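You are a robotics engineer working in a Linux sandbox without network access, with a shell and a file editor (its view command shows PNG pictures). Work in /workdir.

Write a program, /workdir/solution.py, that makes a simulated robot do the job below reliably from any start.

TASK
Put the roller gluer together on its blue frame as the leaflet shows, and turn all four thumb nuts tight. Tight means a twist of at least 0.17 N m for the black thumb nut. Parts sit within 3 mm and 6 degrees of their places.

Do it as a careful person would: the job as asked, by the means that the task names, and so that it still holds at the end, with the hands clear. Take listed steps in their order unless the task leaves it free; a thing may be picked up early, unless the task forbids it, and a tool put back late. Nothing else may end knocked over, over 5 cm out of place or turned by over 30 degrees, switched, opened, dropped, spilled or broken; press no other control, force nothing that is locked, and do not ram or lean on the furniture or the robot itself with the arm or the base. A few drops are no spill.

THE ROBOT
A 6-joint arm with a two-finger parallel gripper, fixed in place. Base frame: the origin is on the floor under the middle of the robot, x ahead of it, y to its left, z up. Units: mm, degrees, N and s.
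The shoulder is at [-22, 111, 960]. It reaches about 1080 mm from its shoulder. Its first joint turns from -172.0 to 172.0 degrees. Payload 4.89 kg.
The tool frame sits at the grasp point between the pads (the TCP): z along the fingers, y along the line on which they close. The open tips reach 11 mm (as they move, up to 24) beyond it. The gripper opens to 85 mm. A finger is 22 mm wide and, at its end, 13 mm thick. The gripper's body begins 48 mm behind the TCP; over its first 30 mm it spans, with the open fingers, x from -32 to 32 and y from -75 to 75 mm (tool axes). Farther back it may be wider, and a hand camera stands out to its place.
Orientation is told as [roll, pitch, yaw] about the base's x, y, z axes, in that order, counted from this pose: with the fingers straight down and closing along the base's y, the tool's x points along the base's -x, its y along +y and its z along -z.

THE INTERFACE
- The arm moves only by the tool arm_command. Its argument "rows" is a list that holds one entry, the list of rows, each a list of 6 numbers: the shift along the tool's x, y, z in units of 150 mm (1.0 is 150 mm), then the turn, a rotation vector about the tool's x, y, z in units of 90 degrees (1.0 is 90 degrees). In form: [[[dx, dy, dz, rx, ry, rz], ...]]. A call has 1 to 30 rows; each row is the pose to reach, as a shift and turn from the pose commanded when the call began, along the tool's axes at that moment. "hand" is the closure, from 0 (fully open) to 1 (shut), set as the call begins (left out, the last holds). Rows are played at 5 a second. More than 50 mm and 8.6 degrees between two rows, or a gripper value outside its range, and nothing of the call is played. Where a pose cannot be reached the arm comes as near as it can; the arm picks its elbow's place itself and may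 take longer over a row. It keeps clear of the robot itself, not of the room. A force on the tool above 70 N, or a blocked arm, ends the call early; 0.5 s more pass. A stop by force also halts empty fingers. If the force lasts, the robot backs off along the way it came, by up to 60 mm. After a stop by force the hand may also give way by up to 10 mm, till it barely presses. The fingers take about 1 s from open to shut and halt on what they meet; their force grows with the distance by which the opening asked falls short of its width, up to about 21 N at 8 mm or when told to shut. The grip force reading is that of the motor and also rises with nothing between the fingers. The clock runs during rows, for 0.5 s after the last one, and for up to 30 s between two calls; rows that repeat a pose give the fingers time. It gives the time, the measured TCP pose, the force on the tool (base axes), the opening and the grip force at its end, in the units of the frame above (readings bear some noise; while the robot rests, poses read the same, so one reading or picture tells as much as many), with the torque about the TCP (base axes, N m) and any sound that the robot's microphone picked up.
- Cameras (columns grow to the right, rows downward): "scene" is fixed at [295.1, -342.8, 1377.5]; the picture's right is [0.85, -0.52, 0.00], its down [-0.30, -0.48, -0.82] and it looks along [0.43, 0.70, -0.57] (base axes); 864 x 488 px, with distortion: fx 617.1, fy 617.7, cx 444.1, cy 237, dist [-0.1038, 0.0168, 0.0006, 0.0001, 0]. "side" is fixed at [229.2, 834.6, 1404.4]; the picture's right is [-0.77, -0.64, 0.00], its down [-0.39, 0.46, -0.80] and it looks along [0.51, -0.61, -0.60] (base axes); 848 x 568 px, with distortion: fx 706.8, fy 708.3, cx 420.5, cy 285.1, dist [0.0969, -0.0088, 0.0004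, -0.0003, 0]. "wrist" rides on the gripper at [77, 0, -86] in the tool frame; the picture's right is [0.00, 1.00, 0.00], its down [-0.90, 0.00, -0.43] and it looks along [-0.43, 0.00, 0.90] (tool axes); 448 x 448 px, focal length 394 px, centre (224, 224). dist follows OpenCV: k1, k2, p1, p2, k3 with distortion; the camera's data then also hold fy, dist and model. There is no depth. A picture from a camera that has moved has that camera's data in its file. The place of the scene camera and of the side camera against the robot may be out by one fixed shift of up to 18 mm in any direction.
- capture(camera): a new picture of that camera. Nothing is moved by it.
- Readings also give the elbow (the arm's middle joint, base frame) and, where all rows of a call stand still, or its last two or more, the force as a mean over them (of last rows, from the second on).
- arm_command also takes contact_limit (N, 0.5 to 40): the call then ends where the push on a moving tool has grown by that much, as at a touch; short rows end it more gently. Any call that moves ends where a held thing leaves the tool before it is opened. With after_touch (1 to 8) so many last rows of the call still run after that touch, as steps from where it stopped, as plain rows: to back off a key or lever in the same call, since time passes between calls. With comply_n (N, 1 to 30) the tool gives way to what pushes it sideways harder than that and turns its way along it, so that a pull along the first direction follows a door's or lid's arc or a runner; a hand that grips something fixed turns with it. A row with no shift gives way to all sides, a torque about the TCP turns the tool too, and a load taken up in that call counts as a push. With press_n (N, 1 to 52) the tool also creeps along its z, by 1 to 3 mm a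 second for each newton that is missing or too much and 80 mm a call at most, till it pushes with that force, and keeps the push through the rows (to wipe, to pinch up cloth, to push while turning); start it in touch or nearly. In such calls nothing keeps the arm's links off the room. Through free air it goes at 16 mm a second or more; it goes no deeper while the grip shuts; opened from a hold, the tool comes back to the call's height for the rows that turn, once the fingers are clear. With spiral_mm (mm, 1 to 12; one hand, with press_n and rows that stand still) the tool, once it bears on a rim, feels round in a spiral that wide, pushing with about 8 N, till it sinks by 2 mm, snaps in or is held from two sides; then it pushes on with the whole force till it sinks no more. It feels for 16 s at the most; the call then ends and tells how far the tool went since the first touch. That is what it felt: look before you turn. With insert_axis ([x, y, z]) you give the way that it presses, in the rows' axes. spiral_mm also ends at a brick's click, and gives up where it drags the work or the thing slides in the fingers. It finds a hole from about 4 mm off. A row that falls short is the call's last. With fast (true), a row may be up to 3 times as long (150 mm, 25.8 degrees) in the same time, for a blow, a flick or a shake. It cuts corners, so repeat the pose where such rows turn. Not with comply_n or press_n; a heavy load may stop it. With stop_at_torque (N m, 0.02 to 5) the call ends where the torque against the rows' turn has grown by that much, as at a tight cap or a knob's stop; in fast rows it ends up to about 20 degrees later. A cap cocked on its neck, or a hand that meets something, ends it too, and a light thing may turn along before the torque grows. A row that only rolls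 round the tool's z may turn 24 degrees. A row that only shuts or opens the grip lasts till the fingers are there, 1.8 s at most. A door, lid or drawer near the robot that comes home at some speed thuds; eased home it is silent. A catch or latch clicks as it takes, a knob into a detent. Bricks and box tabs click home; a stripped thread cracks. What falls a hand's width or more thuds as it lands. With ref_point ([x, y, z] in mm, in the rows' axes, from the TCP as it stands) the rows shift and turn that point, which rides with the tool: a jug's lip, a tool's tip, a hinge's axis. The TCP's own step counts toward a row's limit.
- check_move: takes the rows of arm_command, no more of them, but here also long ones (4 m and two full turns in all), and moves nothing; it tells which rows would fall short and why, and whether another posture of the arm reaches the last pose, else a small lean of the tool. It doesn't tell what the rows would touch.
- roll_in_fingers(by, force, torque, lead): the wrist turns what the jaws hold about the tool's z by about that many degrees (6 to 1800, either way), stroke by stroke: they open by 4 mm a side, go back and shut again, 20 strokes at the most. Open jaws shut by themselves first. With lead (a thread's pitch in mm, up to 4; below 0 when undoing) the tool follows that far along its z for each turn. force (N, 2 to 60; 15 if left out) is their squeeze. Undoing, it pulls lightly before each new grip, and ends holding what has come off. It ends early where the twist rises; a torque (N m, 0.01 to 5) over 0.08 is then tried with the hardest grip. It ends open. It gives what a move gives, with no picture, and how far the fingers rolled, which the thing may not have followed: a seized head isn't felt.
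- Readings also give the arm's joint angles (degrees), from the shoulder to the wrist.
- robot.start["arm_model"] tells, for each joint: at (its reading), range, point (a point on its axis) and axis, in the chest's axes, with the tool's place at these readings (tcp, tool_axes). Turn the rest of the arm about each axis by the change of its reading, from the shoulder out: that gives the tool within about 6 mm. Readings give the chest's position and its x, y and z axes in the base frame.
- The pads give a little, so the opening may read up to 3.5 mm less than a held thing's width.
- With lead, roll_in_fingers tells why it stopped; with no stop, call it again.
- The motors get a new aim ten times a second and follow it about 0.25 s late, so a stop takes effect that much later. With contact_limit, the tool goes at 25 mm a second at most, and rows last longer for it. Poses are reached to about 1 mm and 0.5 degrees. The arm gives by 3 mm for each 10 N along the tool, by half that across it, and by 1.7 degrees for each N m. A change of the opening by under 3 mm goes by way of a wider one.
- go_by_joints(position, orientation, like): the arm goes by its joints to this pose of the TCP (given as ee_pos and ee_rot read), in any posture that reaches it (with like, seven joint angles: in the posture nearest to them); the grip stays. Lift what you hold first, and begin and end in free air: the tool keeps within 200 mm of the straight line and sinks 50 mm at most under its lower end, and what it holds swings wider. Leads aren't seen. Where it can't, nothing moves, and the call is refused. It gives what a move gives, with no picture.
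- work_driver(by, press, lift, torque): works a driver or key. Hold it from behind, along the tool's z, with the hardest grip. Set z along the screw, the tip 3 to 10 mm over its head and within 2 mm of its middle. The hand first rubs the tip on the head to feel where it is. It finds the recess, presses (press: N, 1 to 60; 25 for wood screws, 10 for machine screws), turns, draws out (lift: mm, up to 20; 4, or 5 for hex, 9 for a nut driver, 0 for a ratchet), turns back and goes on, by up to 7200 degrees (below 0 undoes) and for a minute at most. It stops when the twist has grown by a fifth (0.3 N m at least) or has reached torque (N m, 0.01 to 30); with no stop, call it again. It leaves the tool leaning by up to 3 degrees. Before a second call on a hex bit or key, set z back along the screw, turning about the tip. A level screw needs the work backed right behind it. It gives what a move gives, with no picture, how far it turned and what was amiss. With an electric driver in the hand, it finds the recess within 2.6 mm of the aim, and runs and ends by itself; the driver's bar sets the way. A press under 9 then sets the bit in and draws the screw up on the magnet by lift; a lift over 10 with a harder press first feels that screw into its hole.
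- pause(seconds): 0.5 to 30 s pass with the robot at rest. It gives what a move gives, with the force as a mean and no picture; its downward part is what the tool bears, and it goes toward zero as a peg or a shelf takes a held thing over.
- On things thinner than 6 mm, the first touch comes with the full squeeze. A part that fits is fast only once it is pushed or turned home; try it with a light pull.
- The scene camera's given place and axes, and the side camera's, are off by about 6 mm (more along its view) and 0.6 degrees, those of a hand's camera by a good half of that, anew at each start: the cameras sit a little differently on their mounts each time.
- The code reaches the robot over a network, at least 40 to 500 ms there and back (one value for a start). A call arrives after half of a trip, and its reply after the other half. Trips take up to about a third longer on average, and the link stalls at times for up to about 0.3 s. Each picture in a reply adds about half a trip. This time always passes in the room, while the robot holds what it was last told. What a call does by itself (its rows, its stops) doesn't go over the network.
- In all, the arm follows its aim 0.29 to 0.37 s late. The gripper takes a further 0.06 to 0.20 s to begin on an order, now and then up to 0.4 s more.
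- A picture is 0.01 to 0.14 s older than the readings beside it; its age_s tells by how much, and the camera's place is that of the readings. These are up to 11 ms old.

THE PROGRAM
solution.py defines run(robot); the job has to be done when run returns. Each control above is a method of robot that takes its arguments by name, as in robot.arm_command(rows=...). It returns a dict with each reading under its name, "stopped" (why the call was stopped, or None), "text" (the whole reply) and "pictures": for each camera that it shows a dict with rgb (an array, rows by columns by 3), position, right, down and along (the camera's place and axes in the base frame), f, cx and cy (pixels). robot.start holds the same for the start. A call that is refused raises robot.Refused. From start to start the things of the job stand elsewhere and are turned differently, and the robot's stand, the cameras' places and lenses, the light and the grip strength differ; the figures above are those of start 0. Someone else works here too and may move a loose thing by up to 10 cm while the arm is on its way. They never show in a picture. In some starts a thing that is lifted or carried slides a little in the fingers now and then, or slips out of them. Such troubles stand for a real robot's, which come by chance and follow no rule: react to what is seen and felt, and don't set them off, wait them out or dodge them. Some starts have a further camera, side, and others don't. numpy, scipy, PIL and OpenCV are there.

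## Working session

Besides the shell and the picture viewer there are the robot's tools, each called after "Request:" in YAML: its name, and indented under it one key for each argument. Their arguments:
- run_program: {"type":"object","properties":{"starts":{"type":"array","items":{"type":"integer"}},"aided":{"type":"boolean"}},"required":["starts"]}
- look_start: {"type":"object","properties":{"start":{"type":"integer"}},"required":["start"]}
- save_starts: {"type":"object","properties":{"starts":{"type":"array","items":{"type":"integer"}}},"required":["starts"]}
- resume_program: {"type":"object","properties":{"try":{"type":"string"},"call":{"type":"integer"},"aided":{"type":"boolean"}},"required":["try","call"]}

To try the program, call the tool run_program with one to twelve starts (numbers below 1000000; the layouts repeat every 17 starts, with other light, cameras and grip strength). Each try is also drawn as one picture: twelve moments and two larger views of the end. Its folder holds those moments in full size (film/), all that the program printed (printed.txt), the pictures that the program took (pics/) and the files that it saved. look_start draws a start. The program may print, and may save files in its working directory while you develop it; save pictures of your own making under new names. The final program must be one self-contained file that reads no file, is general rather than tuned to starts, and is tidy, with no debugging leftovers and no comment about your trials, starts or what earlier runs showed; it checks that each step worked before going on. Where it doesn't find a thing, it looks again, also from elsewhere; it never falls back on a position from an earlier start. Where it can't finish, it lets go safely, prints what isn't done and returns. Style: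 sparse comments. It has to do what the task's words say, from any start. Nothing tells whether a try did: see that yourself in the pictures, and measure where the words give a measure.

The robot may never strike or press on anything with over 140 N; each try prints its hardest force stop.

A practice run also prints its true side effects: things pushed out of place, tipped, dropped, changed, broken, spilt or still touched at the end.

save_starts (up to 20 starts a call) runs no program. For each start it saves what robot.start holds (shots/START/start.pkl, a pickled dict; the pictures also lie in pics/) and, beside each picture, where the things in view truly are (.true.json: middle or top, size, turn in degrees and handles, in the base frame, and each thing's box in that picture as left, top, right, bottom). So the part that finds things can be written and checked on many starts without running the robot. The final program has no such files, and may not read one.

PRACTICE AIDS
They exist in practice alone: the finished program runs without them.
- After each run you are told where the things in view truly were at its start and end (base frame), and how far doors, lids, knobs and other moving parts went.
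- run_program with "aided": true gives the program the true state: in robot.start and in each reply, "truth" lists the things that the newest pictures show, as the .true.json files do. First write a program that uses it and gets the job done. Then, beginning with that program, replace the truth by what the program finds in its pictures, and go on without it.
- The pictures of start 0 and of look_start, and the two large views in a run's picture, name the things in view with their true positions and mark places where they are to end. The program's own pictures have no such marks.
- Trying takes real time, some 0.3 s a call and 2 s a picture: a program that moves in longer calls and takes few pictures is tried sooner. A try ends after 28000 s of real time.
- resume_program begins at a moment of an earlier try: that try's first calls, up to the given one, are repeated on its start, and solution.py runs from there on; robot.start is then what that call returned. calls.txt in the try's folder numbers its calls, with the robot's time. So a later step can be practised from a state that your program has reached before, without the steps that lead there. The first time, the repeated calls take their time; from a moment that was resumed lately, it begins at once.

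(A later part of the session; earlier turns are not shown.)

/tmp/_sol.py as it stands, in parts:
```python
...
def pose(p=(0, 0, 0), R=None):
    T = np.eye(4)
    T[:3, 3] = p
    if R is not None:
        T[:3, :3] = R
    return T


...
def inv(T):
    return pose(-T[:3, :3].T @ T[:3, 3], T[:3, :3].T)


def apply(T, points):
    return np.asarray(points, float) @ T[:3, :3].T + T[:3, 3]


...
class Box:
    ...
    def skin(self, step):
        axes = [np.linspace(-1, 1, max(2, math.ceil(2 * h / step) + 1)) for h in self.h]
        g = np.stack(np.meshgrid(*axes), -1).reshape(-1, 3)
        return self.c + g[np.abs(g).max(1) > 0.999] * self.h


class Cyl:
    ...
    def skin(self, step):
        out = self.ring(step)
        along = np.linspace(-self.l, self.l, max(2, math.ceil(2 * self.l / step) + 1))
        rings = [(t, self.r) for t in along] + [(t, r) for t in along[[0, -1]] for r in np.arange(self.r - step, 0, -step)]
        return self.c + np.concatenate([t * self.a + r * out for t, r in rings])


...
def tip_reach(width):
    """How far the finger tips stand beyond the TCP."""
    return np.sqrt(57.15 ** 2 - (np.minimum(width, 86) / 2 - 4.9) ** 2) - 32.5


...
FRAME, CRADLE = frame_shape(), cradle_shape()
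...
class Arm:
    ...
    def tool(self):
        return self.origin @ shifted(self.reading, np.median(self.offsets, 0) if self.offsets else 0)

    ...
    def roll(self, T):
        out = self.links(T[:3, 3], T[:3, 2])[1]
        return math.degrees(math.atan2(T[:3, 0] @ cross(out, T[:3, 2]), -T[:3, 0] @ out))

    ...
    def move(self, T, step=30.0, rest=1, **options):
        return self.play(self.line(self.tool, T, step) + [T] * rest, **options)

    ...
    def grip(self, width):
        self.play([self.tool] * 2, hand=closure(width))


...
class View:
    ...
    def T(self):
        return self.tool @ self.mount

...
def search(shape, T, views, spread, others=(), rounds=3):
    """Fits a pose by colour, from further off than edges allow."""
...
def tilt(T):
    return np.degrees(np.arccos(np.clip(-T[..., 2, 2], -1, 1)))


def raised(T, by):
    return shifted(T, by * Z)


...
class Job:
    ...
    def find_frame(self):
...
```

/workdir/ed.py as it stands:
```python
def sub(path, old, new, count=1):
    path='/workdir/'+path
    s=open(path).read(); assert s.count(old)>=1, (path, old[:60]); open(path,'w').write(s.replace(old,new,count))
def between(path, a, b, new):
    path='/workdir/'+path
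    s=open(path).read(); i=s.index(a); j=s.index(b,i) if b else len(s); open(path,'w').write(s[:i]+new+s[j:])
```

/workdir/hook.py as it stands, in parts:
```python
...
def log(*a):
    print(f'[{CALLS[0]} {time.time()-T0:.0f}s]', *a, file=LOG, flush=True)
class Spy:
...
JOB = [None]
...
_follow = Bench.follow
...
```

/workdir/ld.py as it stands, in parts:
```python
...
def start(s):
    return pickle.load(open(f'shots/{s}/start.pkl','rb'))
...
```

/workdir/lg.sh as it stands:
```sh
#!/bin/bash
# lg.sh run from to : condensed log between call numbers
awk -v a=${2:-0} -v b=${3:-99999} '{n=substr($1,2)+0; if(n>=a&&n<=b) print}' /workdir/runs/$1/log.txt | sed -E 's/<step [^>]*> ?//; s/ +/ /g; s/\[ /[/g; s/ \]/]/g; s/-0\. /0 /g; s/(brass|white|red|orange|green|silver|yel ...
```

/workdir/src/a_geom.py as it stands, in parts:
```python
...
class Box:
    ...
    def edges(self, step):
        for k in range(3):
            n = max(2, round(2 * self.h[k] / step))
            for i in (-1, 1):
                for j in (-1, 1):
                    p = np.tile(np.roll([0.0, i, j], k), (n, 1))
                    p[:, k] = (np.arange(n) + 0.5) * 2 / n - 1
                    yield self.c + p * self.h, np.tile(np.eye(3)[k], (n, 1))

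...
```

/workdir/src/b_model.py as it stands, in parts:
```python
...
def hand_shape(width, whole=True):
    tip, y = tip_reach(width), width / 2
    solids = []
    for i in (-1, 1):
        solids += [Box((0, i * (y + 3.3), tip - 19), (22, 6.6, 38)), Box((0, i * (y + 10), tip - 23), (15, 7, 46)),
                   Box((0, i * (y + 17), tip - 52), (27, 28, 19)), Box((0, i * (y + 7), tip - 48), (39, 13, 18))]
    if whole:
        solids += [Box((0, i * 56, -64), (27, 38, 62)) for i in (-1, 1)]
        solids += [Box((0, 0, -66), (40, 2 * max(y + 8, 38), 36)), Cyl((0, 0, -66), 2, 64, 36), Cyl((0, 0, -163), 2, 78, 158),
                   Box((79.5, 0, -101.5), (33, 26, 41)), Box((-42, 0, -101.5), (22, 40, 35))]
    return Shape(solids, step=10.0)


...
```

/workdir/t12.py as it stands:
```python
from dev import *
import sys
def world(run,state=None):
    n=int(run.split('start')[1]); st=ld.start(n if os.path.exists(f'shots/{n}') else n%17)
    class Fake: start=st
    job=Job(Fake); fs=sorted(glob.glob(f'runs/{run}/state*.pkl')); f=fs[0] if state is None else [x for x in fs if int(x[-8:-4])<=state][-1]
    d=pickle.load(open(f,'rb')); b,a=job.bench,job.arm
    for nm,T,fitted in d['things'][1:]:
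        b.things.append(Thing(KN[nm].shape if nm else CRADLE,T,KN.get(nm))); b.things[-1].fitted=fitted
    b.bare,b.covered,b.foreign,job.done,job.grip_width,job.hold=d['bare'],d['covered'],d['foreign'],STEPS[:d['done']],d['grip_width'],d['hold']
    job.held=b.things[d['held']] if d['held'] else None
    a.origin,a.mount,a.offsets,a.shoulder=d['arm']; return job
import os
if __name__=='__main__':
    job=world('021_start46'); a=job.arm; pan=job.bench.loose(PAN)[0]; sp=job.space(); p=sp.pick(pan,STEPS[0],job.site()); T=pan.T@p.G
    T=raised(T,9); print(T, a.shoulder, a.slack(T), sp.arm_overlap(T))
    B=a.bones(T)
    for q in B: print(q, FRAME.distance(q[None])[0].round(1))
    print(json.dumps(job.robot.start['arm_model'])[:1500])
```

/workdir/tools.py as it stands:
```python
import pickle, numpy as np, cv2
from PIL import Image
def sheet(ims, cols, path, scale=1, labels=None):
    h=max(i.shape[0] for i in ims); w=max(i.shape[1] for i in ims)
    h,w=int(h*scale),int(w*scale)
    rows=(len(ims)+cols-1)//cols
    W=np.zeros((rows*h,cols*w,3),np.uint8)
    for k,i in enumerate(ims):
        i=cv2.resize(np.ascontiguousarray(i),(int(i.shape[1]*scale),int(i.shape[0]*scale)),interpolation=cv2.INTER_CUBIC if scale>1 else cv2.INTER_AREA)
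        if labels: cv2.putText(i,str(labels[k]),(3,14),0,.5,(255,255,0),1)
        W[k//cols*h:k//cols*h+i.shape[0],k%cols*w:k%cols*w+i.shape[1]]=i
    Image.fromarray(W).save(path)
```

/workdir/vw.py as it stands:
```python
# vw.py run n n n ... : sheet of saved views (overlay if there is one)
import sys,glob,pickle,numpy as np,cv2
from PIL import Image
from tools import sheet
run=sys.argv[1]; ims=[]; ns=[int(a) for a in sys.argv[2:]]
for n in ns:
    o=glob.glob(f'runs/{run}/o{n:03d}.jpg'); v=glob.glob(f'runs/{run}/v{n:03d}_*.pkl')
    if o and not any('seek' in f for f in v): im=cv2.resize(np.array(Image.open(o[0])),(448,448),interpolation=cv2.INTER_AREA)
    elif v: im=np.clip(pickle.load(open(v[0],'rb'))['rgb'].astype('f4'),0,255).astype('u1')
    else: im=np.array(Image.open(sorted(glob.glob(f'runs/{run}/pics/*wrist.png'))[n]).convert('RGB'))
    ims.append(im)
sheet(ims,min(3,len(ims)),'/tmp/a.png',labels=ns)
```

View /tmp/a.png

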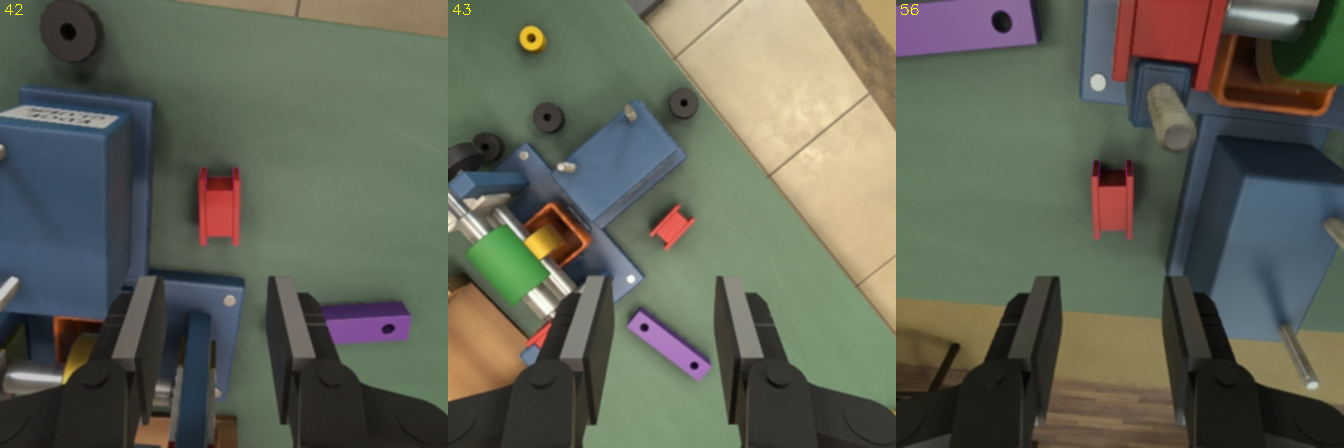

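```bash
cd /workdir && cat > t16.py <<'E'
from t12 import *
import re
L=open('runs/022_start45/log.txt').read().split('\n')
n=None
for l in L:
    m=re.search(r'follow \[(\d+)\] red top',l)
    if m: n=int(m[1])
    m=re.search(r'take <red.*w19/(\d+)',l)
    if m: w=int(m[1])
    m=re.search(r'play False to \[(.*?)\] err \[(.*?)\]',l)
    if m and n and n>=42:
        p=np.array(m[1].split(),float)+np.array(m[2].split(),float)
        d=pickle.load(open(f'runs/022_start45/v{n:03d}_follow.pkl','rb')); T=pose(p,d['tool'][:3,:3])
        Q=apply(inv(T),[(-52,-19.5,130),(26,-68,87.3),(26,-123,87.3)])
        P=apply(inv(T),FRAME.skin); top=P[np.abs(FRAME.skin[:,2]-58.55)<.1]; top=top[np.abs(top[:,0])<14]; k=np.abs(top[:,1]).argmin()
        print(n,w,f'{tilt(T):.0f}',p.round(1),'post',Q[0].round(0),'f1',Q[1].round(0),'f2',Q[2].round(0),'block',top[k].round(1), 'roll',T[:2,1].round(1))
E
OMP_NUM_THREADS=1 python t16.py
```

```text
42 32 0 [-55.5 -90.6  48.6] post [-70. -12. -81.] f1 [-13. -84. -38.] f2 [ 42. -77. -38.] block [ 11.3 -42.9  -9.7] roll [-1.  -0.1]
44 32 0 [-54.5 -94.9  48.6] post [-75. -11. -81.] f1 [-17. -83. -39.] f2 [ 37. -77. -39.] block [ 10.9 -41.8 -10. ] roll [-1.  -0.1]
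46 32 0 [-55.7 -87.   48.5] post [-67. -11. -81.] f1 [-10. -83. -39.] f2 [ 45. -77. -39.] block [ 10.8 -43.1 -10.1] roll [-1.  -0.1]
48 32 0 [-53.9 -98.5  48.5] post [-78. -11. -82.] f1 [-20. -83. -39.] f2 [ 34. -76. -39.] block [ 11.4 -41.1 -10.2] roll [-1.  -0.1]
50 32 0 [-55.9 -82.8  48.6] post [-62. -12. -81.] f1 [ -5. -83. -38.] f2 [ 50. -77. -38.] block [ 11.4 -43.2  -9.6] roll [-1.  -0.1]
52 32 0 [ -53.8 -104.7   48.5] post [-84. -11. -82.] f1 [-27. -83. -39.] f2 [ 27. -77. -39.] block [ 12.8 -40.9 -10.1] roll [-1.  -0.1]
54 32 0 [-57.1 -77.1  48.5] post [ 57.  12. -81.] f1 [ -1.  83. -39.] f2 [-55.  77. -39.] block [-13.2  44.1 -10.2] roll [1.  0.1]
56 32 5 [-55.8 -84.8  48.8] post [ 57.  11. -87.] f1 [  4.  83. -39.] f2 [-50.  77. -34.] block [-13.7  43.   -8.4] roll [1.  0.1]
58 26 5 [-54.7 -94.9  50.9] post [ 81.  11. -72.] f1 [ 21.  83. -34.] f2 [-33.  77. -39.] block [-13.6  41.8  -8.7] roll [1.  0.1]
60 26 5 [-54.9 -99.1  50.7] post [ 85.  12. -72.] f1 [ 25.  84. -34.] f2 [-29.  78. -39.] block [-13.4  42.   -8.8] roll [1.  0.1]
62 32 5 [-56.9 -80.5  48.7] post [ 53.  12. -86.] f1 [ -1.  84. -39.] f2 [-55.  77. -34.] block [-10.5  44.4  -9. ] roll [1.  0.1]
64 26 5 [ -54.5 -101.6   50.4] post [ 88.  11. -72.] f1 [ 28.  84. -34.] f2 [-27.  78. -39.] block [-10.9  41.8  -9. ] roll [1.  0.1]
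66 32 10 [-55.7 -97.3  48.7] post [-90. -13. -66.] f1 [-26. -85. -34.] f2 [ 28. -79. -43.] block [ 10.5 -43.  -11.5] roll [-1.  -0.1]
68 26 5 [-56.6 -90.8  50.6] post [ 77.  14. -73.] f1 [ 16.  85. -35.] f2 [-39.  78. -40.] block [-10.7  43.9  -8.7] roll [1.  0.1]
70 26 5 [-57.1 -86.4  50.6] post [ 73.  13. -73.] f1 [ 12.  85. -36.] f2 [-42.  79. -41.] block [-10.7  44.4  -8.9] roll [1.  0.1]
72 32 0 [-57.6 -69.   48.4] post [ 48.  11. -82.] f1 [ -9.  83. -39.] f2 [-63.  77. -39.] block [-13.3  44.7 -10.3] roll [1.  0.1]
74 32 5 [ -53.4 -109.7   48.9] post [-82. -12. -88.] f1 [-29. -84. -41.] f2 [ 25. -77. -36.] block [ 12.3 -40.7  -8.6] roll [-1.  -0.1]
76 26 5 [-57.9 -74.9  50.7] post [ 47.  13. -84.] f1 [ -7.  84. -35.] f2 [-61.  78. -30.] block [-12.3  45.2  -6.3] roll [1.  0.1]
78 32 5 [-57.4 -72.6  49. ] post [-59. -12. -76.] f1 [  1. -84. -38.] f2 [ 56. -77. -43.] block [ 12.5 -44.6 -10.5] roll [-1.  -0.1]
80 32 0 [-54.4 -95.4  48.7] post [-75. -12. -81.] f1 [-18. -83. -38.] f2 [ 37. -77. -38.] block [ 10.4 -41.8  -9.6] roll [-1.  -0.1]
82 32 0 [-55.4 -90.7  48.6] post [-70. -11. -82.] f1 [-13. -83. -39.] f2 [ 42. -77. -39.] block [ 11.1 -42.7 -10. ] roll [-1.  -0.1]
84 32 0 [-55.1 -86.5  48.7] post [-66. -11. -81.] f1 [ -9. -83. -39.] f2 [ 46. -76. -39.] block [ 11.4 -42.4  -9.8] roll [-1.  -0.1]
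86 32 0 [-53.5 -99.3  48.8] post [-79. -12. -82.] f1 [-21. -83. -38.] f2 [ 33. -76. -38.] block [ 10.5 -40.9  -9.5] roll [-1.  -0.1]
88 32 0 [ -53.  -105.3   48.5] post [-85. -11. -81.] f1 [-27. -83. -39.] f2 [ 27. -76. -39.] block [ 12.3 -40.1 -10.1] roll [-1.  -0.1]
90 32 0 [-56.1 -82.6  48.4] post [-62. -12. -81.] f1 [ -5. -83. -39.] f2 [ 50. -77. -39.] block [ 11.6 -43.4 -10. ] roll [-1.  -0.1]
92 32 10 [-57.1 -74.8  48.6] post [ 68.  11. -70.] f1 [  4.  83. -39.] f2 [-50.  77. -48.] block [-13.2  44.  -12.5] roll [1.  0.1]
94 32 5 [-56.  -84.7  48.6] post [ 57.  12. -87.] f1 [  4.  84. -39.] f2 [-51.  77. -34.] block [-13.9  43.2  -8.5] roll [1.  0.1]
96 26 5 [-55.7 -94.7  50.5] post [ 81.  13. -73.] f1 [ 21.  84. -34.] f2 [-34.  78. -39.] block [-10.1  43.2  -8.6] roll [1.  0.1]
98 26 5 [-54.8 -97.2  50.2] post [ 83.  12. -73.] f1 [ 23.  84. -35.] f2 [-32.  77. -40.] block [-11.6  42.   -9.2] roll [1.  0.1]
100 26 5 [ -53.9 -102.2   50.2] post [ 88.  11. -73.] f1 [ 28.  83. -35.] f2 [-26.  77. -39.] block [-10.4  41.3  -9.2] roll [1.  0.1]
```

```bash
cd /workdir && cat exp3.py | head -40; cat build.py; cat > exp4.py <<'E'

def run(robot):
    r = Spy(robot); job = Job(r); JOB[0] = job; arm = job.arm
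    job.find_frame()
    stud = np.array([52, 19.5, 130.])
    out = []
    R = np.column_stack([Y, X, -Z])
    if abs(arm.roll(pose(stud, R))) > 120: R = np.column_stack([-Y, -X, -Z])
    s = R[0, 1]
    def probe(w, x, y):
        p = stud + y * X - x * R[:, 0]
        top = tip_reach(w) + 6 if y < w / 2 + 14 else tip_reach(w) - 14
        A = pose(p + top * Z, R)
        arm.move(pose(arm.tool[:3, 3] * (1, 1, 0) + (0, 0, max(arm.tool[2, 3], A[2, 3] + 4)), R), 20, rest=0)
        arm.move(A, 20, rest=1)
        free = arm.move(pose(p - 62 * Z, R), 4, contact_limit=3)
        q = apply(inv(arm.tool), stud)
        log('PROBE', w, f'{arm.width:.1f}', x, y, 'free' if free else 'hit', q.round(1), 'rel', round(abs(q[1]) - arm.width / 2, 1), round(q[2] - tip_reach(arm.width), 1), arm.force.round(1))
        print(w, x, y, 'free' if free else 'hit', round(abs(q[1]) - arm.width / 2, 1), round(q[2] - tip_reach(arm.width), 1), round(q[2], 1))
        arm.move(pose(p + (top + 4) * Z, R), 30, rest=0)
    arm.move(pose(stud + (40, 0, 90), R), 30)
    ws = {0: (32,), 1: (10,), 2: (58,), 3: (82,)}[int(round(robot.start['ee_pos'][0] * 10)) % 1 + WHICH(robot)]
    for w in ws:
        arm.grip(w)
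        for d in (13, 16, 19, 22, 25, 28, 31, 34, 37, 40, 44, 48, 52, 56, 60, 65):
            probe(w, 0, w / 2 + d)
        for d in (19, 31):
            for x in (8, 13, 18, 23):
                probe(w, x, w / 2 + d)
    arm.move(raised(arm.tool, 80))
def WHICH(robot):
    import ld
    return 0
E
sed -i 's/    ws = .*/    ws = (32, 10, 60)/; /^def WHICH/,$d' exp4.py; python build.py hook.py exp4.py
```

```text
def run(robot):
    np.set_printoptions(suppress=True, precision=2, linewidth=200)
    arm=Arm(robot); rng=np.random.default_rng(1)
    arm.move(arm.rolled(np.array([700,300,230.]),-Z,0),30)
    C=[arm.tool.copy()]; out={}
    def go(ps,**k):
        rows=[[float(v) for v in np.r_[(inv(C[0])@pose(p,C[0][:3,:3]))[:3,3]/150,0,0,0]] for p in ps]
        arm.note(robot.arm_command(rows=[rows],**k)); C[0]=pose(ps[-1],C[0][:3,:3]); return (arm.tool-C[0])[:3,3]
    H=C[0][:3,3].copy()
    for rep in range(8):
        for name,tail in (('none',[]),('20/5',[20,15,10,5]),('12/2',[12,10,8,6,4,2]),('40/5',[40,35,30,25,20,15,10,5]),('rest',None)):
            a=rng.uniform(0,6.28); far=H+(90*math.cos(a),90*math.sin(a),40)
            top=H+Z*(tail[0] if tail else 0)
            ps=list(np.linspace(C[0][:3,3],far,5)[1:])+list(np.linspace(far,top,4)[1:])+[H+Z*h for h in (tail or [])[1:]]+[H]*(8 if tail is None else 2)
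            e1=go(ps); e2=go([H-3*Z,H-6*Z,H-6*Z],contact_limit=5); e3=go([H-Z*h for h in (11,16,21,26,31,31)],contact_limit=5)
            out.setdefault(name,[]).append([e1,e2,e3])
    m=np.mean([np.mean(v,(0,1)) for v in out.values()],0); print('mean',m)
    for k,v in out.items():
        v=np.array(v)-m; r=lambda x:np.sqrt((x**2).mean()).round(2)
        print(k,'e1',r(v[:,0]),'e2',r(v[:,1]),'e3',r(v[:,2]),'e2-e1',r(v[:,1]-v[:,0]),'e3-e1',r(v[:,2]-v[:,0]),'e3-e2',r(v[:,2]-v[:,1]))
import glob,sys
def source(skip=()):
    return ''.join(open(f).read() for f in sorted(glob.glob('/workdir/src/*.py')) if not any(k in f for k in skip))
if __name__=='__main__':
    s=source()
    for f in sys.argv[1:]: s+='\n\n'+open(f).read()
    open('/workdir/solution.py','w').write(s); print(s.count('\n'),'lines')
1845 lines
```

Request:
run_program:
  starts: [45]
  aided: true

```text
start 45: the program ran to its end; ended at 560 s after 314 calls; force stops 0; side effects: none; picture: runs/023_start45/film.png
truly, at the start (base frame, mm): brass lower bearing middle [814.0, -334.0, 750.0], turned 25.0 degrees; brass lower bearing middle [478.0, -242.0, 750.0], turned -34.0 degrees; white middle bearing middle [642.0, -624.0, 760.0], turned -59.0 degrees; white middle bearing middle [730.0, -281.0, 760.0], turned -60.0 degrees; red top bearing middle [610.0, -283.0, 750.0], turned -173.0 degrees; red top bearing middle [776.0, -411.0, 750.0], turned 129.0 degrees; orange glue pan middle [738.0, -540.0, 752.0], turned 21.0 degrees; brass glue roller middle [573.0, -530.0, 776.0], turned -178.0 degrees; green press roller middle [482.0, -418.0, 768.0], turned -58.0 degrees; silver bridge plate middle [343.0, -459.0, 753.0], turned -87.0 degrees; yellow rubber buffer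 middle [424.0, -273.0, 745.0], turned -77.0 degrees; yellow rubber buffer middle [365.0, -234.0, 745.0], turned 136.0 degrees; cream feed plate middle [444.0, -498.0, 745.0], turned 9.0 degrees; purple guide bar middle [688.0, -352.0, 747.0], turned -79.0 degrees; black thumb nut middle [540.0, -213.0, 748.0], turned 34.0 degrees; black thumb nut middle [464.0, -357.0, 748.0], turned -67.0 degrees
truly, at the end (base frame, mm): brass lower bearing middle [814.0, -334.0, 750.0], turned 25.0 degrees; brass lower bearing middle [478.0, -242.0, 750.0], turned -34.0 degrees; white middle bearing middle [642.0, -624.0, 760.0], turned -59.0 degrees; white middle bearing middle [730.0, -281.0, 760.0], turned -60.0 degrees; red top bearing middle [610.0, -283.0, 750.0], turned -173.0 degrees; red top bearing middle [776.0, -411.0, 750.0], turned 129.0 degrees; orange glue pan middle [738.0, -540.0, 752.0], turned 21.0 degrees; brass glue roller middle [573.0, -530.0, 776.0], turned -178.0 degrees; green press roller middle [482.0, -418.0, 768.0], turned -58.0 degrees; silver bridge plate middle [343.0, -459.0, 753.0], turned -87.0 degrees; yellow rubber buffer middle [424.0, -273.0, 745.0], turned -77.0 degrees; yellow rubber buffer middle [365.0, -234.0, 745.0], turned 136.0 degrees; cream feed plate middle [444.0, -498.0, 745.0], turned 9.0 degrees; purple guide bar middle [688.0, -352.0, 747.0], turned -79.0 degrees; black thumb nut middle [540.0, -213.0, 748.0], turned 34.0 degrees; black thumb nut middle [464.0, -357.0, 748.0], turned -67.0 degrees
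32 0 29.0 hit 11.9 -0.3 23.2
32 0 32.0 hit 16.0 -16.0 7.5
32 0 35.0 hit 19.5 -40.7 -17.2
32 0 38.0 hit 22.0 -41.7 -18.2
32 0 41.0 hit 24.5 -36.7 -13.1
32 0 44.0 hit 26.6 -34.2 -10.7
32 0 47.0 hit 30.8 -32.8 -9.3
32 0 50.0 hit 34.4 -32.7 -9.2
32 0 53.0 hit 37.0 -33.4 -9.9
32 0 56.0 hit 39.4 -35.8 -12.3
32 0 60.0 hit 44.3 -67.1 -43.5
32 0 64.0 free 48.0 -85.8 -62.3
32 0 68.0 free 51.7 -84.1 -60.6
32 0 72.0 free 55.4 -85.3 -61.7
32 0 76.0 free 60.0 -85.3 -61.8
32 0 81.0 free 64.6 -86.1 -62.6
32 8 35.0 hit 19.7 -41.7 -18.2
32 13 35.0 hit 19.1 -68.4 -44.9
32 18 35.0 hit 18.5 -66.6 -43.1
32 23 35.0 free 18.8 -85.1 -61.6
32 8 47.0 hit 31.5 -37.8 -14.3
32 13 47.0 free 30.7 -85.7 -62.1
32 18 47.0 free 31.1 -85.3 -61.8
32 23 47.0 free 31.0 -86.3 -62.8
10 0 18.0 hit 12.4 -0.8 23.8
10 0 21.0 hit 17.2 -17.6 7.0
10 0 24.0 hit 18.5 -40.7 -16.1
10 0 27.0 hit 21.3 -41.8 -17.2
10 0 30.0 hit 23.3 -31.2 -6.6
10 0 33.0 hit 28.3 -28.5 -3.8
10 0 36.0 hit 31.2 -28.4 -3.8
10 0 39.0 hit 33.8 -28.4 -3.8
10 0 42.0 hit 37.0 -30.1 -5.4
10 0 45.0 hit 39.8 -48.1 -23.5
10 0 49.0 free 43.5 -86.9 -62.3
10 0 53.0 free 47.9 -86.6 -61.9
10 0 57.0 free 52.3 -85.8 -61.2
10 0 61.0 free 56.3 -85.5 -60.9
10 0 65.0 free 59.0 -87.0 -62.4
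10 0 70.0 free 64.7 -86.6 -62.0
10 8 24.0 hit 19.2 -41.3 -16.7
10 13 24.0 hit 19.3 -70.0 -45.3
10 18 24.0 hit 18.9 -58.8 -34.2
10 23 24.0 hit 18.7 -69.2 -44.6
10 8 36.0 hit 31.0 -39.3 -14.6
10 13 36.0 free 30.8 -86.8 -62.1
10 18 36.0 free 31.3 -87.3 -62.7
10 23 36.0 free 30.7 -87.2 -62.6
60 0 43.0 hit 13.8 -1.7 17.2
60 0 46.0 hit 16.6 -16.2 2.6
60 0 49.0 hit 19.0 -40.5 -21.6
60 0 52.0 hit 22.1 -41.3 -22.4
60 0 55.0 hit 24.8 -42.3 -23.5
60 0 58.0 hit 27.6 -39.9 -21.1
60 0 61.0 hit 31.7 -38.8 -20.0
60 0 64.0 hit 34.2 -38.7 -19.9
60 0 67.0 hit 36.6 -39.1 -20.3
60 0 70.0 hit 40.0 -42.1 -23.3
60 0 74.0 hit 44.3 -68.9 -50.1
60 0 78.0 free 47.9 -81.0 -62.2
60 0 82.0 free 52.3 -81.2 -62.4
60 0 86.0 free 56.6 -80.8 -62.1
60 0 90.0 free 60.5 -80.9 -62.1
60 0 95.0 free 64.5 -81.1 -62.3
60 8 49.0 hit 20.0 -41.5 -22.6
60 13 49.0 hit 19.6 -69.1 -50.3
60 18 49.0 hit 19.4 -68.8 -49.9
60 23 49.0 hit 19.2 -73.1 -54.2
60 8 61.0 hit 31.2 -44.8 -25.9
60 13 61.0 hit 31.1 -68.5 -49.6
60 18 61.0 free 29.8 -81.4 -62.5
60 23 61.0 free 30.5 -80.9 -62.1
```

```bash
cd /workdir
python - <<'E'
from ed import *
sub('src/a_geom.py','''        solids += [Box((0, i * 56, -64), (27, 38, 62)) for i in (-1, 1)]
''','''        for i in (-1, 1):
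            solids += [Box((0, i * (y + 31.5), tip - 0.2 * width - 46), (13, 14, 40)),
                       Box((0, i * (min(y, 34) + 25), -50), (27, 38, 30)), Box((0, i * 56, -79), (27, 38, 34))]
''')
E
./lg.sh 022_start39 196 245 230; ./lg.sh 022_start63 296 306 230; grep -h -A6 "start_thread" runs/022_start4[0128]/log.txt | grep -E "play" | sed -E 's/ +/ /g' | cut -c1-150 | awk 'NR%3==0'
```

```text
[196 841s] follow [48] rubber buffer True (0.76 0.99 0.89 sh0.9) d [-0.12 0.38 -1.82] [0.3 0.1 0.]
[196 841s] ACCEPT 12 rubber buffer [0.47 0.06 -0.16]
[196 843s] take <thumb nut [199.6 -36.3 8.]> <plan c0 w24/36 G[0. 0. 21.] t0> .
[198 849s] follow [49] thumb nut True (0.89 0.96 0.99 sh1.0) d [-0.38 0.44 0.] [0. 0. 0.]
[198 849s] close_in .
[199 852s] play True to [199.27 -35.89 29.24] err [-0.27 -0.05 0.16] 0.23 f [-0.2 0.7 -0.6]
[199 852s] = close_in True
[203 862s] held 50 True (0.70 0.94 0.96 sh1.0) (0.69 0.91 0.97 sh1.0) (0.69 0.94 0.97 sh1.0) d [0.77 -0.05 0.] [0. 0. 0.] w 23.2 frame [0.14 -0.22 0.01] 217 250
[203 862s] lower . 0
[204 865s] play False to [52.05 20.01 151.91] err [-0.12 -0.33 7.31] 0.22 f [-0.7 -0.3 0.8]
[204 865s] start_thread 
[205 867s] play True to [51.93 19.68 159.21] err [0. -0.1 -0.] 0.30 f [-0.5 -0.8 6.3]
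[206 875s] play True to [52.1 19.47 159.21] err [-0.17 -0.29 -0.5] 0.44 f [-0.4 -1.7 4.4]
[207 878s] play True to [51.93 19.18 163.71] err [0 0.1 -5.] 0.25 f [-1. -3. -5.4]
[207 878s] = start_thread False
[207 878s] = lower False
[207 878s] at [-0.44 0.47 4.3] shift [0.07 -0.2 0.]
[209 882s] arm_command {} -> stopped in row 4: the held thing left the tool; the commanded pose is now the measuone
[209 882s] play False to [51.98 20.21 165.41] err [0.98 1.74 19.81] 138.34 f [-0.7 0.1 0.6]
[209 882s] !! insert Upset 
[209 882s] recover
[211 887s] lose <thumb nut [52.1 22.5 163.3]>
[212 888s] seek
[214 894s] view 51 [52. 23. 0.] missing ['thumb nut']
[214 898s] found True <thumb nut [54. 54.1 11.4]> up[-1. 0. -0.]
[214 902s] take <thumb nut [-68.4 -121.4 8.]> <plan c0 w24/36 G[0. 0. 21.] t0> .
[216 910s] follow [52] thumb nut True (0.92 0.91 0.99 sh1.0) d [0.1 0.05 0.] [0. 0. 0.]
[216 910s] close_in .
[217 914s] play True to [-68.28 -121.33 29.24] err [-0.19 0.11 -0.55] 0.25 f [-0.5 0.8 0.7]
[217 914s] = close_in True
[221 928s] held 53 False (0.26 0.56 0.89 sh1.0) (0.42 0.54 0.71 sh1.0) d [0. 0. 0.] [0. 0. 0.] w 22.8 frame [0.02 0.02 0.01] 220 255
[224 937s] held 54 True (0.34 0.84 0.89 sh1.0) (0.33 0.33 0.80 sh1.0) (0.35 0.60 0.95 sh1.0) (0.34 0.60 0.95 sh1.0) d [0.52 0.13 -0.] [0 0. -0.] w 22.8 frame [-0.02 0.1 -0.] 221 258
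[227 948s] held 55 True (0.35 0.83 0.97 sh1.0) (0.38 0.48 0.70 sh1.0) (0.36 0.74 0.99 sh1.0) (0.36 0.68 0.95 sh1.0) d [-0.49 -0.04 0.] [0 0. -0.] w 22.8 frame [0.06 -0.33 0.01] 220 261
[230 957s] held 56 True (0.36 0.90 0.96 sh1.0) (0.34 0.84 0.97 sh1.0) (0.36 0.86 0.94 sh1.0) (0.36 0.77 0.97 sh1.0) d [-0.13 -0.04 -0.] [0. 0. -0.] w 22.8 frame [0.05 0.07 0.] 236 268
[233 966s] held 57 True (0.36 0.88 0.90 sh1.0) (0.34 0.64 0.92 sh1.0) (0.36 0.77 0.93 sh1.0) (0.38 0.73 0.92 sh1.0) d [0.09 -0.09 -0.] [0. 0. -0.] w 22.8 frame [0.01 -0.06 0.01] 223 261
[236 975s] held 58 True (0.33 0.86 0.92 sh1.0) (0.34 0.81 0.93 sh1.0) (0.35 0.75 0.95 sh1.0) (0.35 0.76 0.95 sh1.0) d [-0.06 0.08 -0.] [0. 0. -0.] w 22.8 frame [-0.05 -0.03 0.01] 219 263
[239 984s] held 59 True (0.37 0.86 0.92 sh1.0) (0.37 0.50 0.67 sh1.0) (0.39 0.81 0.91 sh1.0) (0.36 0.77 0.92 sh1.0) d [-0.01 0.05 -0.] [0. 0. -0.] w 22.8 frame [0 0.13 0.01] 229 260
[242 992s] held 60 True (0.38 0.88 0.90 sh1.0) (0.38 0.50 0.70 sh1.0) (0.37 0.81 0.92 sh1.0) (0.35 0.73 0.92 sh1.0) d [0.04 0.03 -0.] [0 0. -0.] w 22.8 frame [0.13 0.2 0.] 224 262
[242 993s] lay_down
[244 1010s] play False to [120.05 -67.96 19.78] err [0.05 -0.9 4.87] 0.13 f [-0.9 0 0.9]
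[245 1014s] take <thumb nut [169.2 13.2 8.]> <plan c0 w24/36 G[0. 0. 21.] t0> .
[298 1543s] held 68 True (0.57 0.90 0.99 sh1.0) (0.58 0.89 0.99 sh1.0) (0.55 0.90 0.99 sh1.0) (0.53 0.90 0.99 sh1.0) d [0.5 0.23 0.] [0 0. -0.] w 22.9 frame [0.73 0.26 -0.01] 247 312
[298 1543s] lower . 0
[299 1546s] play False to [26.65 -67.92 109.97] err [-0.37 -0.31 7.57] 0.25 f [-0.1 -0.2 1.2]
[299 1546s] start_thread 
[300 1548s] play True to [26.28 -68.23 117.54] err [0 0.1 0.] 0.10 f [1.2 -4.6 4.8]
[301 1554s] play True to [25.7 -68.01 117.54] err [0.28 -0.02 -0.4] 0.18 f [2.8 -3.4 2.6]
[302 1557s] play True to [25.98 -68.03 122.14] err [0 0.1 -5.] 0.10 f [-1.7 -1.6 -4.8]
[302 1557s] = start_thread False
[302 1557s] = lower False
[302 1557s] at [0.03 -0.01 4.67] shift [0.36 0.21 -0.]
[304 1561s] arm_command {} -> stopped in row 8: the held thing left the tool; the commanded pose is now the measuone
[304 1561s] play False to [26.29 -68.13 122.97] err [-1.02 4.08 21.37] 114.00 f [-1. -1. -0.]
[304 1561s] !! insert Upset 
[304 1561s] recover
[306 1564s] lose <thumb nut [26.2 -64.1 122.]>
[191 795s] play False to [ 51.88 19.67 163.62] err [ 0. 0. -5.] 0.10 f [ 0.6 -1. -0.6]
[212 1091s] play False to [-51.63 -19.71 163.06] err [ 0. 0. -5.] 0.17 f [ 0.5 0.2 -0.5]
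[256 1425s] play False to [ 26.46 -68.53 122.14] err [ 0. 0.1 -5. ] 0.20 f [ 0.5 -0.3 -0.5]
[276 1629s] play False to [ 26.15 -122.92 121.43] err [ 0. 0. -5.] 0.10 f [-0.3 -1.7 -0.5]
[219 912s] play False to [ 52.15 19.66 163.6 ] err [ 0. 0. -5.] 0.00 f [0.1 0.3 0.4]
[239 1142s] play False to [-51.96 -19.51 163.31] err [ 0.1 -0. -5. ] 0.22 f [-0.4 -0.7 -1.9]
[288 1543s] play False to [ 28.9 -71.39 122.4 ] err [-0.1 0. -5.1] 0.24 f [-0. 0.3 -0.2]
[308 1759s] play False to [ 26.39 -123.49 122.34] err [ 0. 0. -5.] 0.10 f [-0.1 -0.7 -0.4]
[238 1159s] play False to [ 52.4 19.27 163.14] err [ 0. 0. -5.] 0.00 f [-0.7 0.5 -0. ]
[258 1401s] play False to [-51.91 -19.88 163.59] err [ 0. 0. -5.] 0.14 f [-1.1 -0.6 -1.7]
[303 1754s] play False to [ 26.69 -68.43 121.54] err [-0.1 0. -5. ] 0.14 f [ 0.2 -0.6 -0.4]
[323 1976s] play False to [ 26.77 -124.02 122.75] err [-0.1 0. -5. ] 0.14 f [ 1.7 -0.9 -0.8]
[238 919s] play False to [ 51.11 19.3 164.19] err [ 0.1 -0.1 -5. ] 0.24 f [-0.3 -0.3 -0.4]
[258 1143s] play False to [-52.04 -19.6 163.19] err [ 0. 0. -5.] 0.10 f [ 0.7 0.3 -1.3]
[306 1477s] play False to [ 18.01 -72.37 122.13] err [ 0. 0. -4.9] 0.10 f [-1. -0.6 -0.5]
[326 1687s] play False to [ 14.66 -128.76 121.82] err [ 0.1 -0. -4.9] 0.10 f [-0.3 0. 0. ]Traceback (most recent call last):
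  File "<stdin>", line 2, in <module>
  File "/workdir/ed.py", line 3, in sub
    s=open(path).read(); assert s.count(old)>=1, (path, old[:60]); open(path,'w').write(s.replace(old,new,count))
                                ^^^^^^^^^^^^^^^
AssertionError: ('/workdir/src/a_geom.py', '        solids += [Box((0, i * 56, -64), (27, 38, 62)) for i')
```

```bash
cd /workdir && python - <<'E'
from ed import *
sub('src/b_model.py','''        solids += [Box((0, i * 56, -64), (27, 38, 62)) for i in (-1, 1)]
''','''        for i in (-1, 1):
            solids += [Box((0, i * (y + 31.5), tip - 0.2 * width - 46), (13, 14, 40)),
                       Box((0, i * (min(y, 34) + 25), -50), (27, 38, 30)), Box((0, i * 56, -79), (27, 38, 34))]
''')
E
./lg.sh 022_start47 28 200 200 | grep -v "  view\|follow \[" | cut -c1-170 | head -120
```

```text
[29 240s] view 14 [0 190 0] missing ['press roller']
[31 261s] view 15 [-210 190 0] missing ['press roller']
[33 276s] view 16 [-210 -30 0] missing ['press roller']
[33 276s] survey 19 missing ['press roller'] mount [77.15 0.9 -80.63] origin [674.62 354.77 740.01]
[33 301s] take <glue pan [-232.8 236.5 12.]> <plan c48 w44/57 G[0. 39. 23.] t30> .
[36 321s] close_in .
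[37 324s] play True to [-234.04 197.1 34.71] err [0.19 -0.59 1.44] 0.34 f [-0.2 0.3 0.3]
[37 324s] = close_in True
[42 342s] held 18 True (0.83 0.87 0.80 sh1.0) d [0.95 0.27 -1.45] [-0.3 -2.8 -0.1] w 43.7 frame [-0.18 0.13 0.03] 399 556
[45 350s] held 19 True (0.78 0.81 0.98 sh1.0) (0.73 0.85 0.98 sh1.0) (0.73 0.86 0.98 sh1.0) d [0. 0.08 0.] [0 0 -0.] w 43.7 frame [-0.16 -0.07 0.05] 366 543
[45 350s] lower . 0
[46 353s] play False to [0.03 40.33 40.95] err [0.59 0.35 7.04] 0.20 f [-0.2 -0.2 0.9]
[47 377s] arm_command {'press_n': 5, 'spiral_mm': 2.5, 'insert_axis': [-0.5445012893987492, 0.007576452849679425, 0.8387257854658559]} ->  the tool went since the first t
[47 377s] = lower False
[47 377s] at [0.84 2.36 5.23] shift [-0.11 -0.03 0.]
[50 385s] held 20 True (0.59 0.78 0.93 sh1.0) (0.72 0.85 0.95 sh1.0) d [1.08 0.18 1.53] [0.4 6.5 -0.6] w 43.7 frame [-0.04 0.03 0.01] 409 543
[53 392s] held 21 True (0.87 0.83 0.91 sh1.0) d [-0.16 0.04 -0.02] [-0.2 1.9 -0.1] w 43.7 frame [-0.11 -0.02 0.05] 393 562
[53 392s] lower . 0
[54 394s] play True to [0.61 38.39 47.61] err [0.52 -0.21 1.77] 0.13 f [-1.4 1.2 2.6]
[54 394s] at [0.42 -0.23 -0.71] shift [-0.1 -0.01 0.]
[58 401s] REJECT 0 glue pan [-0.39 -0.76 0.15]
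[58 401s] REJECT 0 glue pan [-0.39 -0.76 0.15]
[58 407s] take <glue pan [-0.4 -0.8 23.1]> <plan c41 w44/51 G[0. 39. 24.] t15> .
[61 415s] close_in .
[62 418s] play True to [2.02 38.64 47.32] err [0.54 -0.08 0.97] 0.12 f [-0.3 -0.5 0.5]
[62 418s] = close_in True
[66 428s] held 24 True (0.77 0.87 0.89 sh1.0) (0.77 0.85 0.87 sh1.0) (0.75 0.84 0.87 sh1.0) d [0.04 0.4 0.01] [0 0. -0.] w 44.3 frame [-0.15 -0.19 0.06] 278 408
[66 428s] lower . 0
[67 431s] play False to [0.22 38.35 45.76] err [-1.24 -0.49 4.23] 0.39 f [-0.7 -0.1 -0.5]
[67 431s] at [-0.96 -0.49 1.73] shift [-0.08 -0.21 0.]
[71 437s] REJECT 0 glue pan [-0.75 0.23 8.51]
[71 437s] REJECT 0 glue pan [-0.75 0.23 8.51]
[71 445s] take <glue pan [-0.7 0.2 31.5]> <plan c36 w70/77 G[17. 0. 21.] t15> .
[78 496s] close_in .
[79 498s] play True to [-2.62 39.21 48.12] err [0.81 0.35 0.06] 0.24 f [0.2 0.2 -0.7]
[79 498s] = close_in True
[83 507s] held 29 True (0.89 0.72 0.92 sh1.0) (0.91 0.73 0.90 sh1.0) (0.90 0.71 0.91 sh1.0) d [-0.51 0.27 -0.14] [0 0. 0.] w 44.9 frame [0.17 -0.09 0.02] 278 385
[83 507s] lower . 0
[84 510s] play False to [0.42 39.27 44.46] err [0.97 -0.11 5.62] 0.32 f [0.5 0.1 -0.3]
[85 512s] play True to [2.49 39.16 44.46] err [-0.8 -0.3 4.02] 0.22 f [-1.7 2.9 6.4]
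[85 512s] at [1.24 -0.24 1.24] shift [0.15 -0.14 0.]
[89 520s] REJECT 0 glue pan [-0.35 -0.43 0.04]
[89 520s] REJECT 0 glue pan [-0.35 -0.43 0.04]
[89 525s] take <glue pan [-0.3 -0.4 23.]> <plan c40 w44/51 G[0. 39. 24.] t15> .
[95 549s] close_in .
[96 551s] play True to [1.82 39.74 49.17] err [-0.04 -0.38 -0.06] 0.29 f [-0.3 -0.1 -0.]
[96 551s] = close_in True
[100 561s] held 33 True (0.69 0.78 0.87 sh1.0) (0.82 0.78 0.87 sh1.0) (0.72 0.80 0.83 sh1.0) (0.75 0.77 0.84 sh1.0) d [0.46 0.28 0.17] [0 0 0.] w 44.5 frame [-0.15 -0.08 
[100 561s] lower . 0
[101 563s] play False to [0.16 41.78 41.93] err [-1.68 0.27 7.85] 0.12 f [0.3 0.3 -0.1]
[102 587s] arm_command {'press_n': 5, 'spiral_mm': 2.5, 'insert_axis': [-0.34678288638908017, 0.00025785030980524874, 0.9379453945837556]} ->  the tool went since the fir
[103 590s] play False to [0.68 44.86 41.93] err [-0.4 -0.8 5.45] 0.72 f [0.9 0.5 1.2]
[104 592s] play False to [-0.82 44.06 41.93] err [0.3 0. 5.55] 0.41 f [4.6 1.4 0.2]
[105 594s] play False to [1.38 44.06 41.93] err [-1.2 -0.2 5.35] 0.36 f [0.7 0.5 -0.4]
[106 597s] play False to [0.28 45.16 41.93] err [-0.2 0.3 5.45] 0.19 f [1. 0.5 1.8]
[107 599s] play False to [0.28 42.96 41.93] err [-0.1 -0.7 5.75] 0.11 f [-0.1 0.3 1.4]
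[108 601s] play False to [-1.72 44.06 41.93] err [1.4 1.4 5.45] 0.32 f [3.4 -0.6 1.3]
[109 603s] play False to [2.28 44.06 41.93] err [-1.3 -0.8 5.35] 0.57 f [-1.3 0.8 -0.1]
[110 605s] play False to [0.28 46.06 41.93] err [-0.2 -0.5 5.65] 0.22 f [0.1 -0.2 0.7]
[111 608s] play False to [0.28 42.06 41.93] err [0.1 0.9 5.55] 0.22 f [0.7 0.3 0.3]
[111 608s] at [-0.97 1.3 2.86] shift [-0.08 -0.13 0.]
[115 614s] REJECT 0 glue pan [-0.75 -0.1 6.03]
[115 614s] REJECT 0 glue pan [-0.75 -0.1 6.03]
[115 618s] take <glue pan [-0.8 -0.1 29.]> <plan c31 w70/77 G[-20. 0. 22.] t5> .
[122 640s] close_in .
[123 642s] play True to [-0.82 40.39 46.56] err [-0.38 -0.46 -1.47] 0.30 f [-0.9 0.7 0.1]
[123 642s] = close_in True
[127 651s] held 38 True (0.87 0.74 0.89 sh1.0) (0.89 0.70 0.88 sh1.0) (0.89 0.73 0.88 sh1.0) d [-0.23 0.07 -0.06] [0 0 0.] w 44.8 frame [-0.06 -0.14 0.03] 281 394
[127 651s] lower . 0
[128 654s] play False to [-0.19 38.79 42.99] err [1.08 -0.16 4.] 0.18 f [-0.4 0. 0.3]
[128 654s] at [1.04 -0.22 1.6] shift [-0.05 -0.18 0.]
[132 660s] REJECT 0 glue pan [-0.18 -0.53 0.04]
[132 660s] REJECT 0 glue pan [-0.18 -0.53 0.04]
[132 666s] take <glue pan [-0.2 -0.5 23.]> <plan c40 w44/51 G[0. 39. 24.] t15> .
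[138 684s] close_in .
[139 687s] play True to [1.64 39.1 50.17] err [-1.05 -0.78 -1.27] 0.30 f [-0.2 -0.6 -0.2]
[140 688s] play True to [1.64 39.1 50.17] err [-0.75 -0.08 -0.37] 0.29 f [0.6 0 -0.1]
[140 688s] = close_in True
[144 696s] held 42 True (0.58 0.75 0.87 sh1.0) (0.68 0.72 0.91 sh1.0) d [0.88 0.16 0.39] [0.3 -2.1 -0.2] w 44.6 frame [0.19 -0.12 0.01] 311 425
[144 696s] lower . 0
[145 699s] play False to [0.44 43.36 39.9] err [-0.75 -0.14 10.42] 0.34 f [0 -0.5 0.2]
[146 726s] arm_command {'press_n': 5, 'spiral_mm': 2.5, 'insert_axis': [-0.37445515339132907, 0.0002575656646037279, 0.927244990150179]} ->  the tool went since the first
[146 726s] = lower False
[146 726s] at [-1.14 2.03 5.68] shift [0.19 -0.13 0.]
[149 735s] held 43 True (0.72 0.66 0.85 sh1.0) (0.76 0.75 0.91 sh1.0) d [-0.62 0.33 -1.29] [0.1 7.1 -0.] w 44.1 frame [-0.02 0.08 -0.01] 283 422
[152 745s] held 44 True (0.80 0.68 0.90 sh1.0) (0.84 0.77 0.92 sh1.0) d [-0.56 -0.45 2.44] [-0.3 -7.9 -0.3] w 44.1 frame [-0.07 0.08 0.03] 286 408
[155 753s] held 45 True (0.85 0.72 0.91 sh1.0) (0.82 0.72 0.91 sh1.0) (0.82 0.76 0.91 sh1.0) d [-0.02 0 -0.01] [0 0 0.] w 44.1 frame [-0.17 -0.08 0.04] 304 440
[155 753s] lower . 0
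[156 757s] play False to [0.08 43.03 40.79] err [-0.58 -0.5 7.25] 0.21 f [-0.2 1.5 -0.2]
[157 787s] arm_command {'press_n': 5, 'spiral_mm': 2.5, 'insert_axis': [-0.39057830397562926, 0.0018625373210832466, 0.9205678244530651]} ->  the tool went since the firs
[158 790s] play False to [-0.01 39.73 40.79] err [-0.2 -0.2 6.75] 0.00 f [-1.1 0.7 1.5]
[159 792s] play False to [-1.31 39.53 40.79] err [0.8 -0.6 6.75] 0.00 f [1.1 0.5 1.4]
[160 795s] play False to [0.89 39.53 40.79] err [-1.1 0.3 6.65] 0.00 f [-0.2 0.4 2.]
[161 797s] play False to [-0.21 40.63 40.79] err [-0.5 -0.3 6.65] 0.00 f [0.4 0.2 1.]
[162 800s] play False to [-0.21 38.43 40.79] err [0.2 0.5 6.75] 0.00 f [0.4 0 1.1]
[163 803s] play False to [-2.21 39.53 40.79] err [1.2 0.3 6.85] 0.56 f [2.9 -0.4 0.2]
[164 805s] play False to [1.79 39.53 40.79] err [-1.5 -1.2 7.05] 0.68 f [0.6 0.2 1.]
[165 808s] play False to [-0.21 41.53 40.79] err [0.4 0 6.95] 0.39 f [-1.1 0.4 0.7]
[166 811s] play False to [-0.21 37.53 40.79] err [0 -0.2 6.55] 0.41 f [-0.1 0.3 0.5]
[166 811s] = lower False
[166 811s] at [0.09 -5.88 4.44] shift [-0.13 -0.09 0.]
[169 818s] held 46 True (0.79 0.76 0.91 sh1.0) (0.78 0.75 0.91 sh1.0) (0.78 0.77 0.89 sh1.0) d [0.65 0.06 0.27] [0 0 -0.] w 44.1 frame [-0.33 0.02 0.06] 307 429
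[169 818s] lower . 0
[170 821s] play False to [0.01 43.81 40.79] err [-1.03 0.72 6.86] 0.39 f [-0.3 0.4 -0.4]
[171 851s] arm_command {'press_n': 5, 'spiral_mm': 2.5, 'insert_axis': [-0.3905778931779476, 0.00828892695053196, 0.9205325649050581]} ->  the tool went since the first t
[172 854s] play False to [0.49 41.33 40.79] err [-0.2 0.9 6.76] 0.21 f [1.6 0.3 1.1]
[173 857s] play False to [-0.81 42.23 40.79] err [0.4 -0.3 6.66] 0.81 f [4. 0.7 0.9]
[174 859s] play False to [1.39 42.23 40.79] err [-0.9 -0.2 6.66] 0.26 f [3.2 -1.4 2.2]
[175 861s] play False to [0.29 43.33 40.79] err [0.1 -0.7 6.66] 0.18 f [1.3 0 2.2]
[176 864s] play False to [0.29 41.13 40.79] err [0.4 0.7 6.46] 0.40 f [0 0.2 0.7]
[177 867s] play False to [-1.71 42.23 40.79] err [1.6 0.2 6.66] 0.65 f [2.2 -0.8 1.]
[178 869s] play False to [2.29 42.23 40.79] err [-1.5 -0.1 6.66] 0.50 f [-0.2 0.6 0.7]
[179 872s] play False to [0.29 44.23 40.79] err [0. -0.9 6.66] 0.21 f [1.8 1.3 0.9]
[180 875s] play False to [0.29 40.23 40.79] err [-0.2 -0.4 6.46] 0.41 f [0.6 -0.5 0.9]
[180 875s] = lower False
[180 875s] at [-0.99 -4.21 4.51] shift [-0.27 -0.01 0.]
[183 881s] held 47 True (0.66 0.72 0.87 sh1.0) (0.83 0.71 0.92 sh1.0) (0.81 0.73 0.92 sh1.0) (0.67 0.62 0.88 sh1.0) d [1.89 -0.12 -1.3] [0 0. -0.] w 44.1 frame [-0.01 -0.
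[183 881s] lay_down
[186 910s] play False to [-182.91 54.4 22.35] err [0.69 -0.75 13.06] 0.31 f [0.1 0.3 0.1]
[187 913s] take <glue pan [-211.1 19.2 17.]> <plan c8 w70/83 G[8. 0. 17.] t0> .
```

```bash
cd /workdir && ./lg.sh 022_start47 54 135 250 | grep "follow \[" | cut -c1-250; python vw.py 022_start47 10 18 22 26 31 40
```

```text
[58 401s] follow [22] glue pan True (0.72 0.87 0.98 sh1.0) d [-0.38 -0.45 2.12] [2.2 4.7 -0.9]
[61 415s] follow [23] glue pan True (0.70 0.96 0.99 sh1.0) d [0.08 -0.22 0.73] [-2.6 -0.1 0.4]
[71 437s] follow [25] glue pan True (0.50 0.88 0.98 sh1.0) (0.65 0.78 0.97 sh1.0) d [-0.77 0.38 10.5] [-0.7 -3.6 0.9]
[73 455s] follow [26] glue pan True (0.61 0.43 0.81 sh0.9) (0.89 0.58 0.93 sh0.8) d [0.7 -0.93 -5.6] [-0.3 1.3 -0.7]
[75 472s] follow [27] glue pan True (0.67 0.97 0.99 sh1.0) d [0.49 0.2 -1.06] [-0.1 -2.7 0.6]
[78 495s] follow [28] glue pan True (0.74 0.89 0.99 sh1.0) d [-0.06 -0.48 0.88] [-0.7 -1. -0.]
[89 520s] follow [30] glue pan True (0.62 0.87 0.96 sh1.0) (0.71 0.75 0.95 sh1.0) d [-0.34 -0.36 1.03] [3.2 3.5 -0.4]
[92 531s] follow [31] glue pan True (0.68 0.91 0.95 sh1.0) d [0.03 0.23 0.7] [1.9 0.6 -0.4]
[95 548s] follow [32] glue pan True (0.81 0.95 0.93 sh1.0) d [-0.1 0.1 0.8] [-0.3 0.2 0.1]
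[115 614s] follow [34] glue pan True (0.12 0.81 0.96 sh1.0) (0.65 0.82 0.98 sh1.0) d [-0.73 0.2 8.01] [-2.1 5.4 -0.4]
[117 624s] follow [35] glue pan True (0.76 0.64 0.92 sh1.0) (0.84 0.88 0.95 sh1.0) d [1.78 -1.35 -0.96] [-2.9 -6.4 0.3]
[119 635s] follow [36] glue pan True (0.83 0.92 0.99 sh1.0) d [0.3 -0.39 1.33] [-3.3 -4.5 0.3]
[122 639s] follow [37] glue pan True (0.71 0.95 0.99 sh1.0) d [-0.35 -0.1 -1.] [0.6 0.3 0.1]
[132 660s] follow [39] glue pan True (0.61 0.86 0.96 sh1.0) (0.68 0.78 0.99 sh1.0) d [-0.17 -0.38 1.98] [3. 4.2 -0.8]
[135 672s] follow [40] glue pan True (0.72 0.92 0.94 sh1.0) d [-0.25 -0.05 0.34] [1.7 -0.2 -0.1]
```

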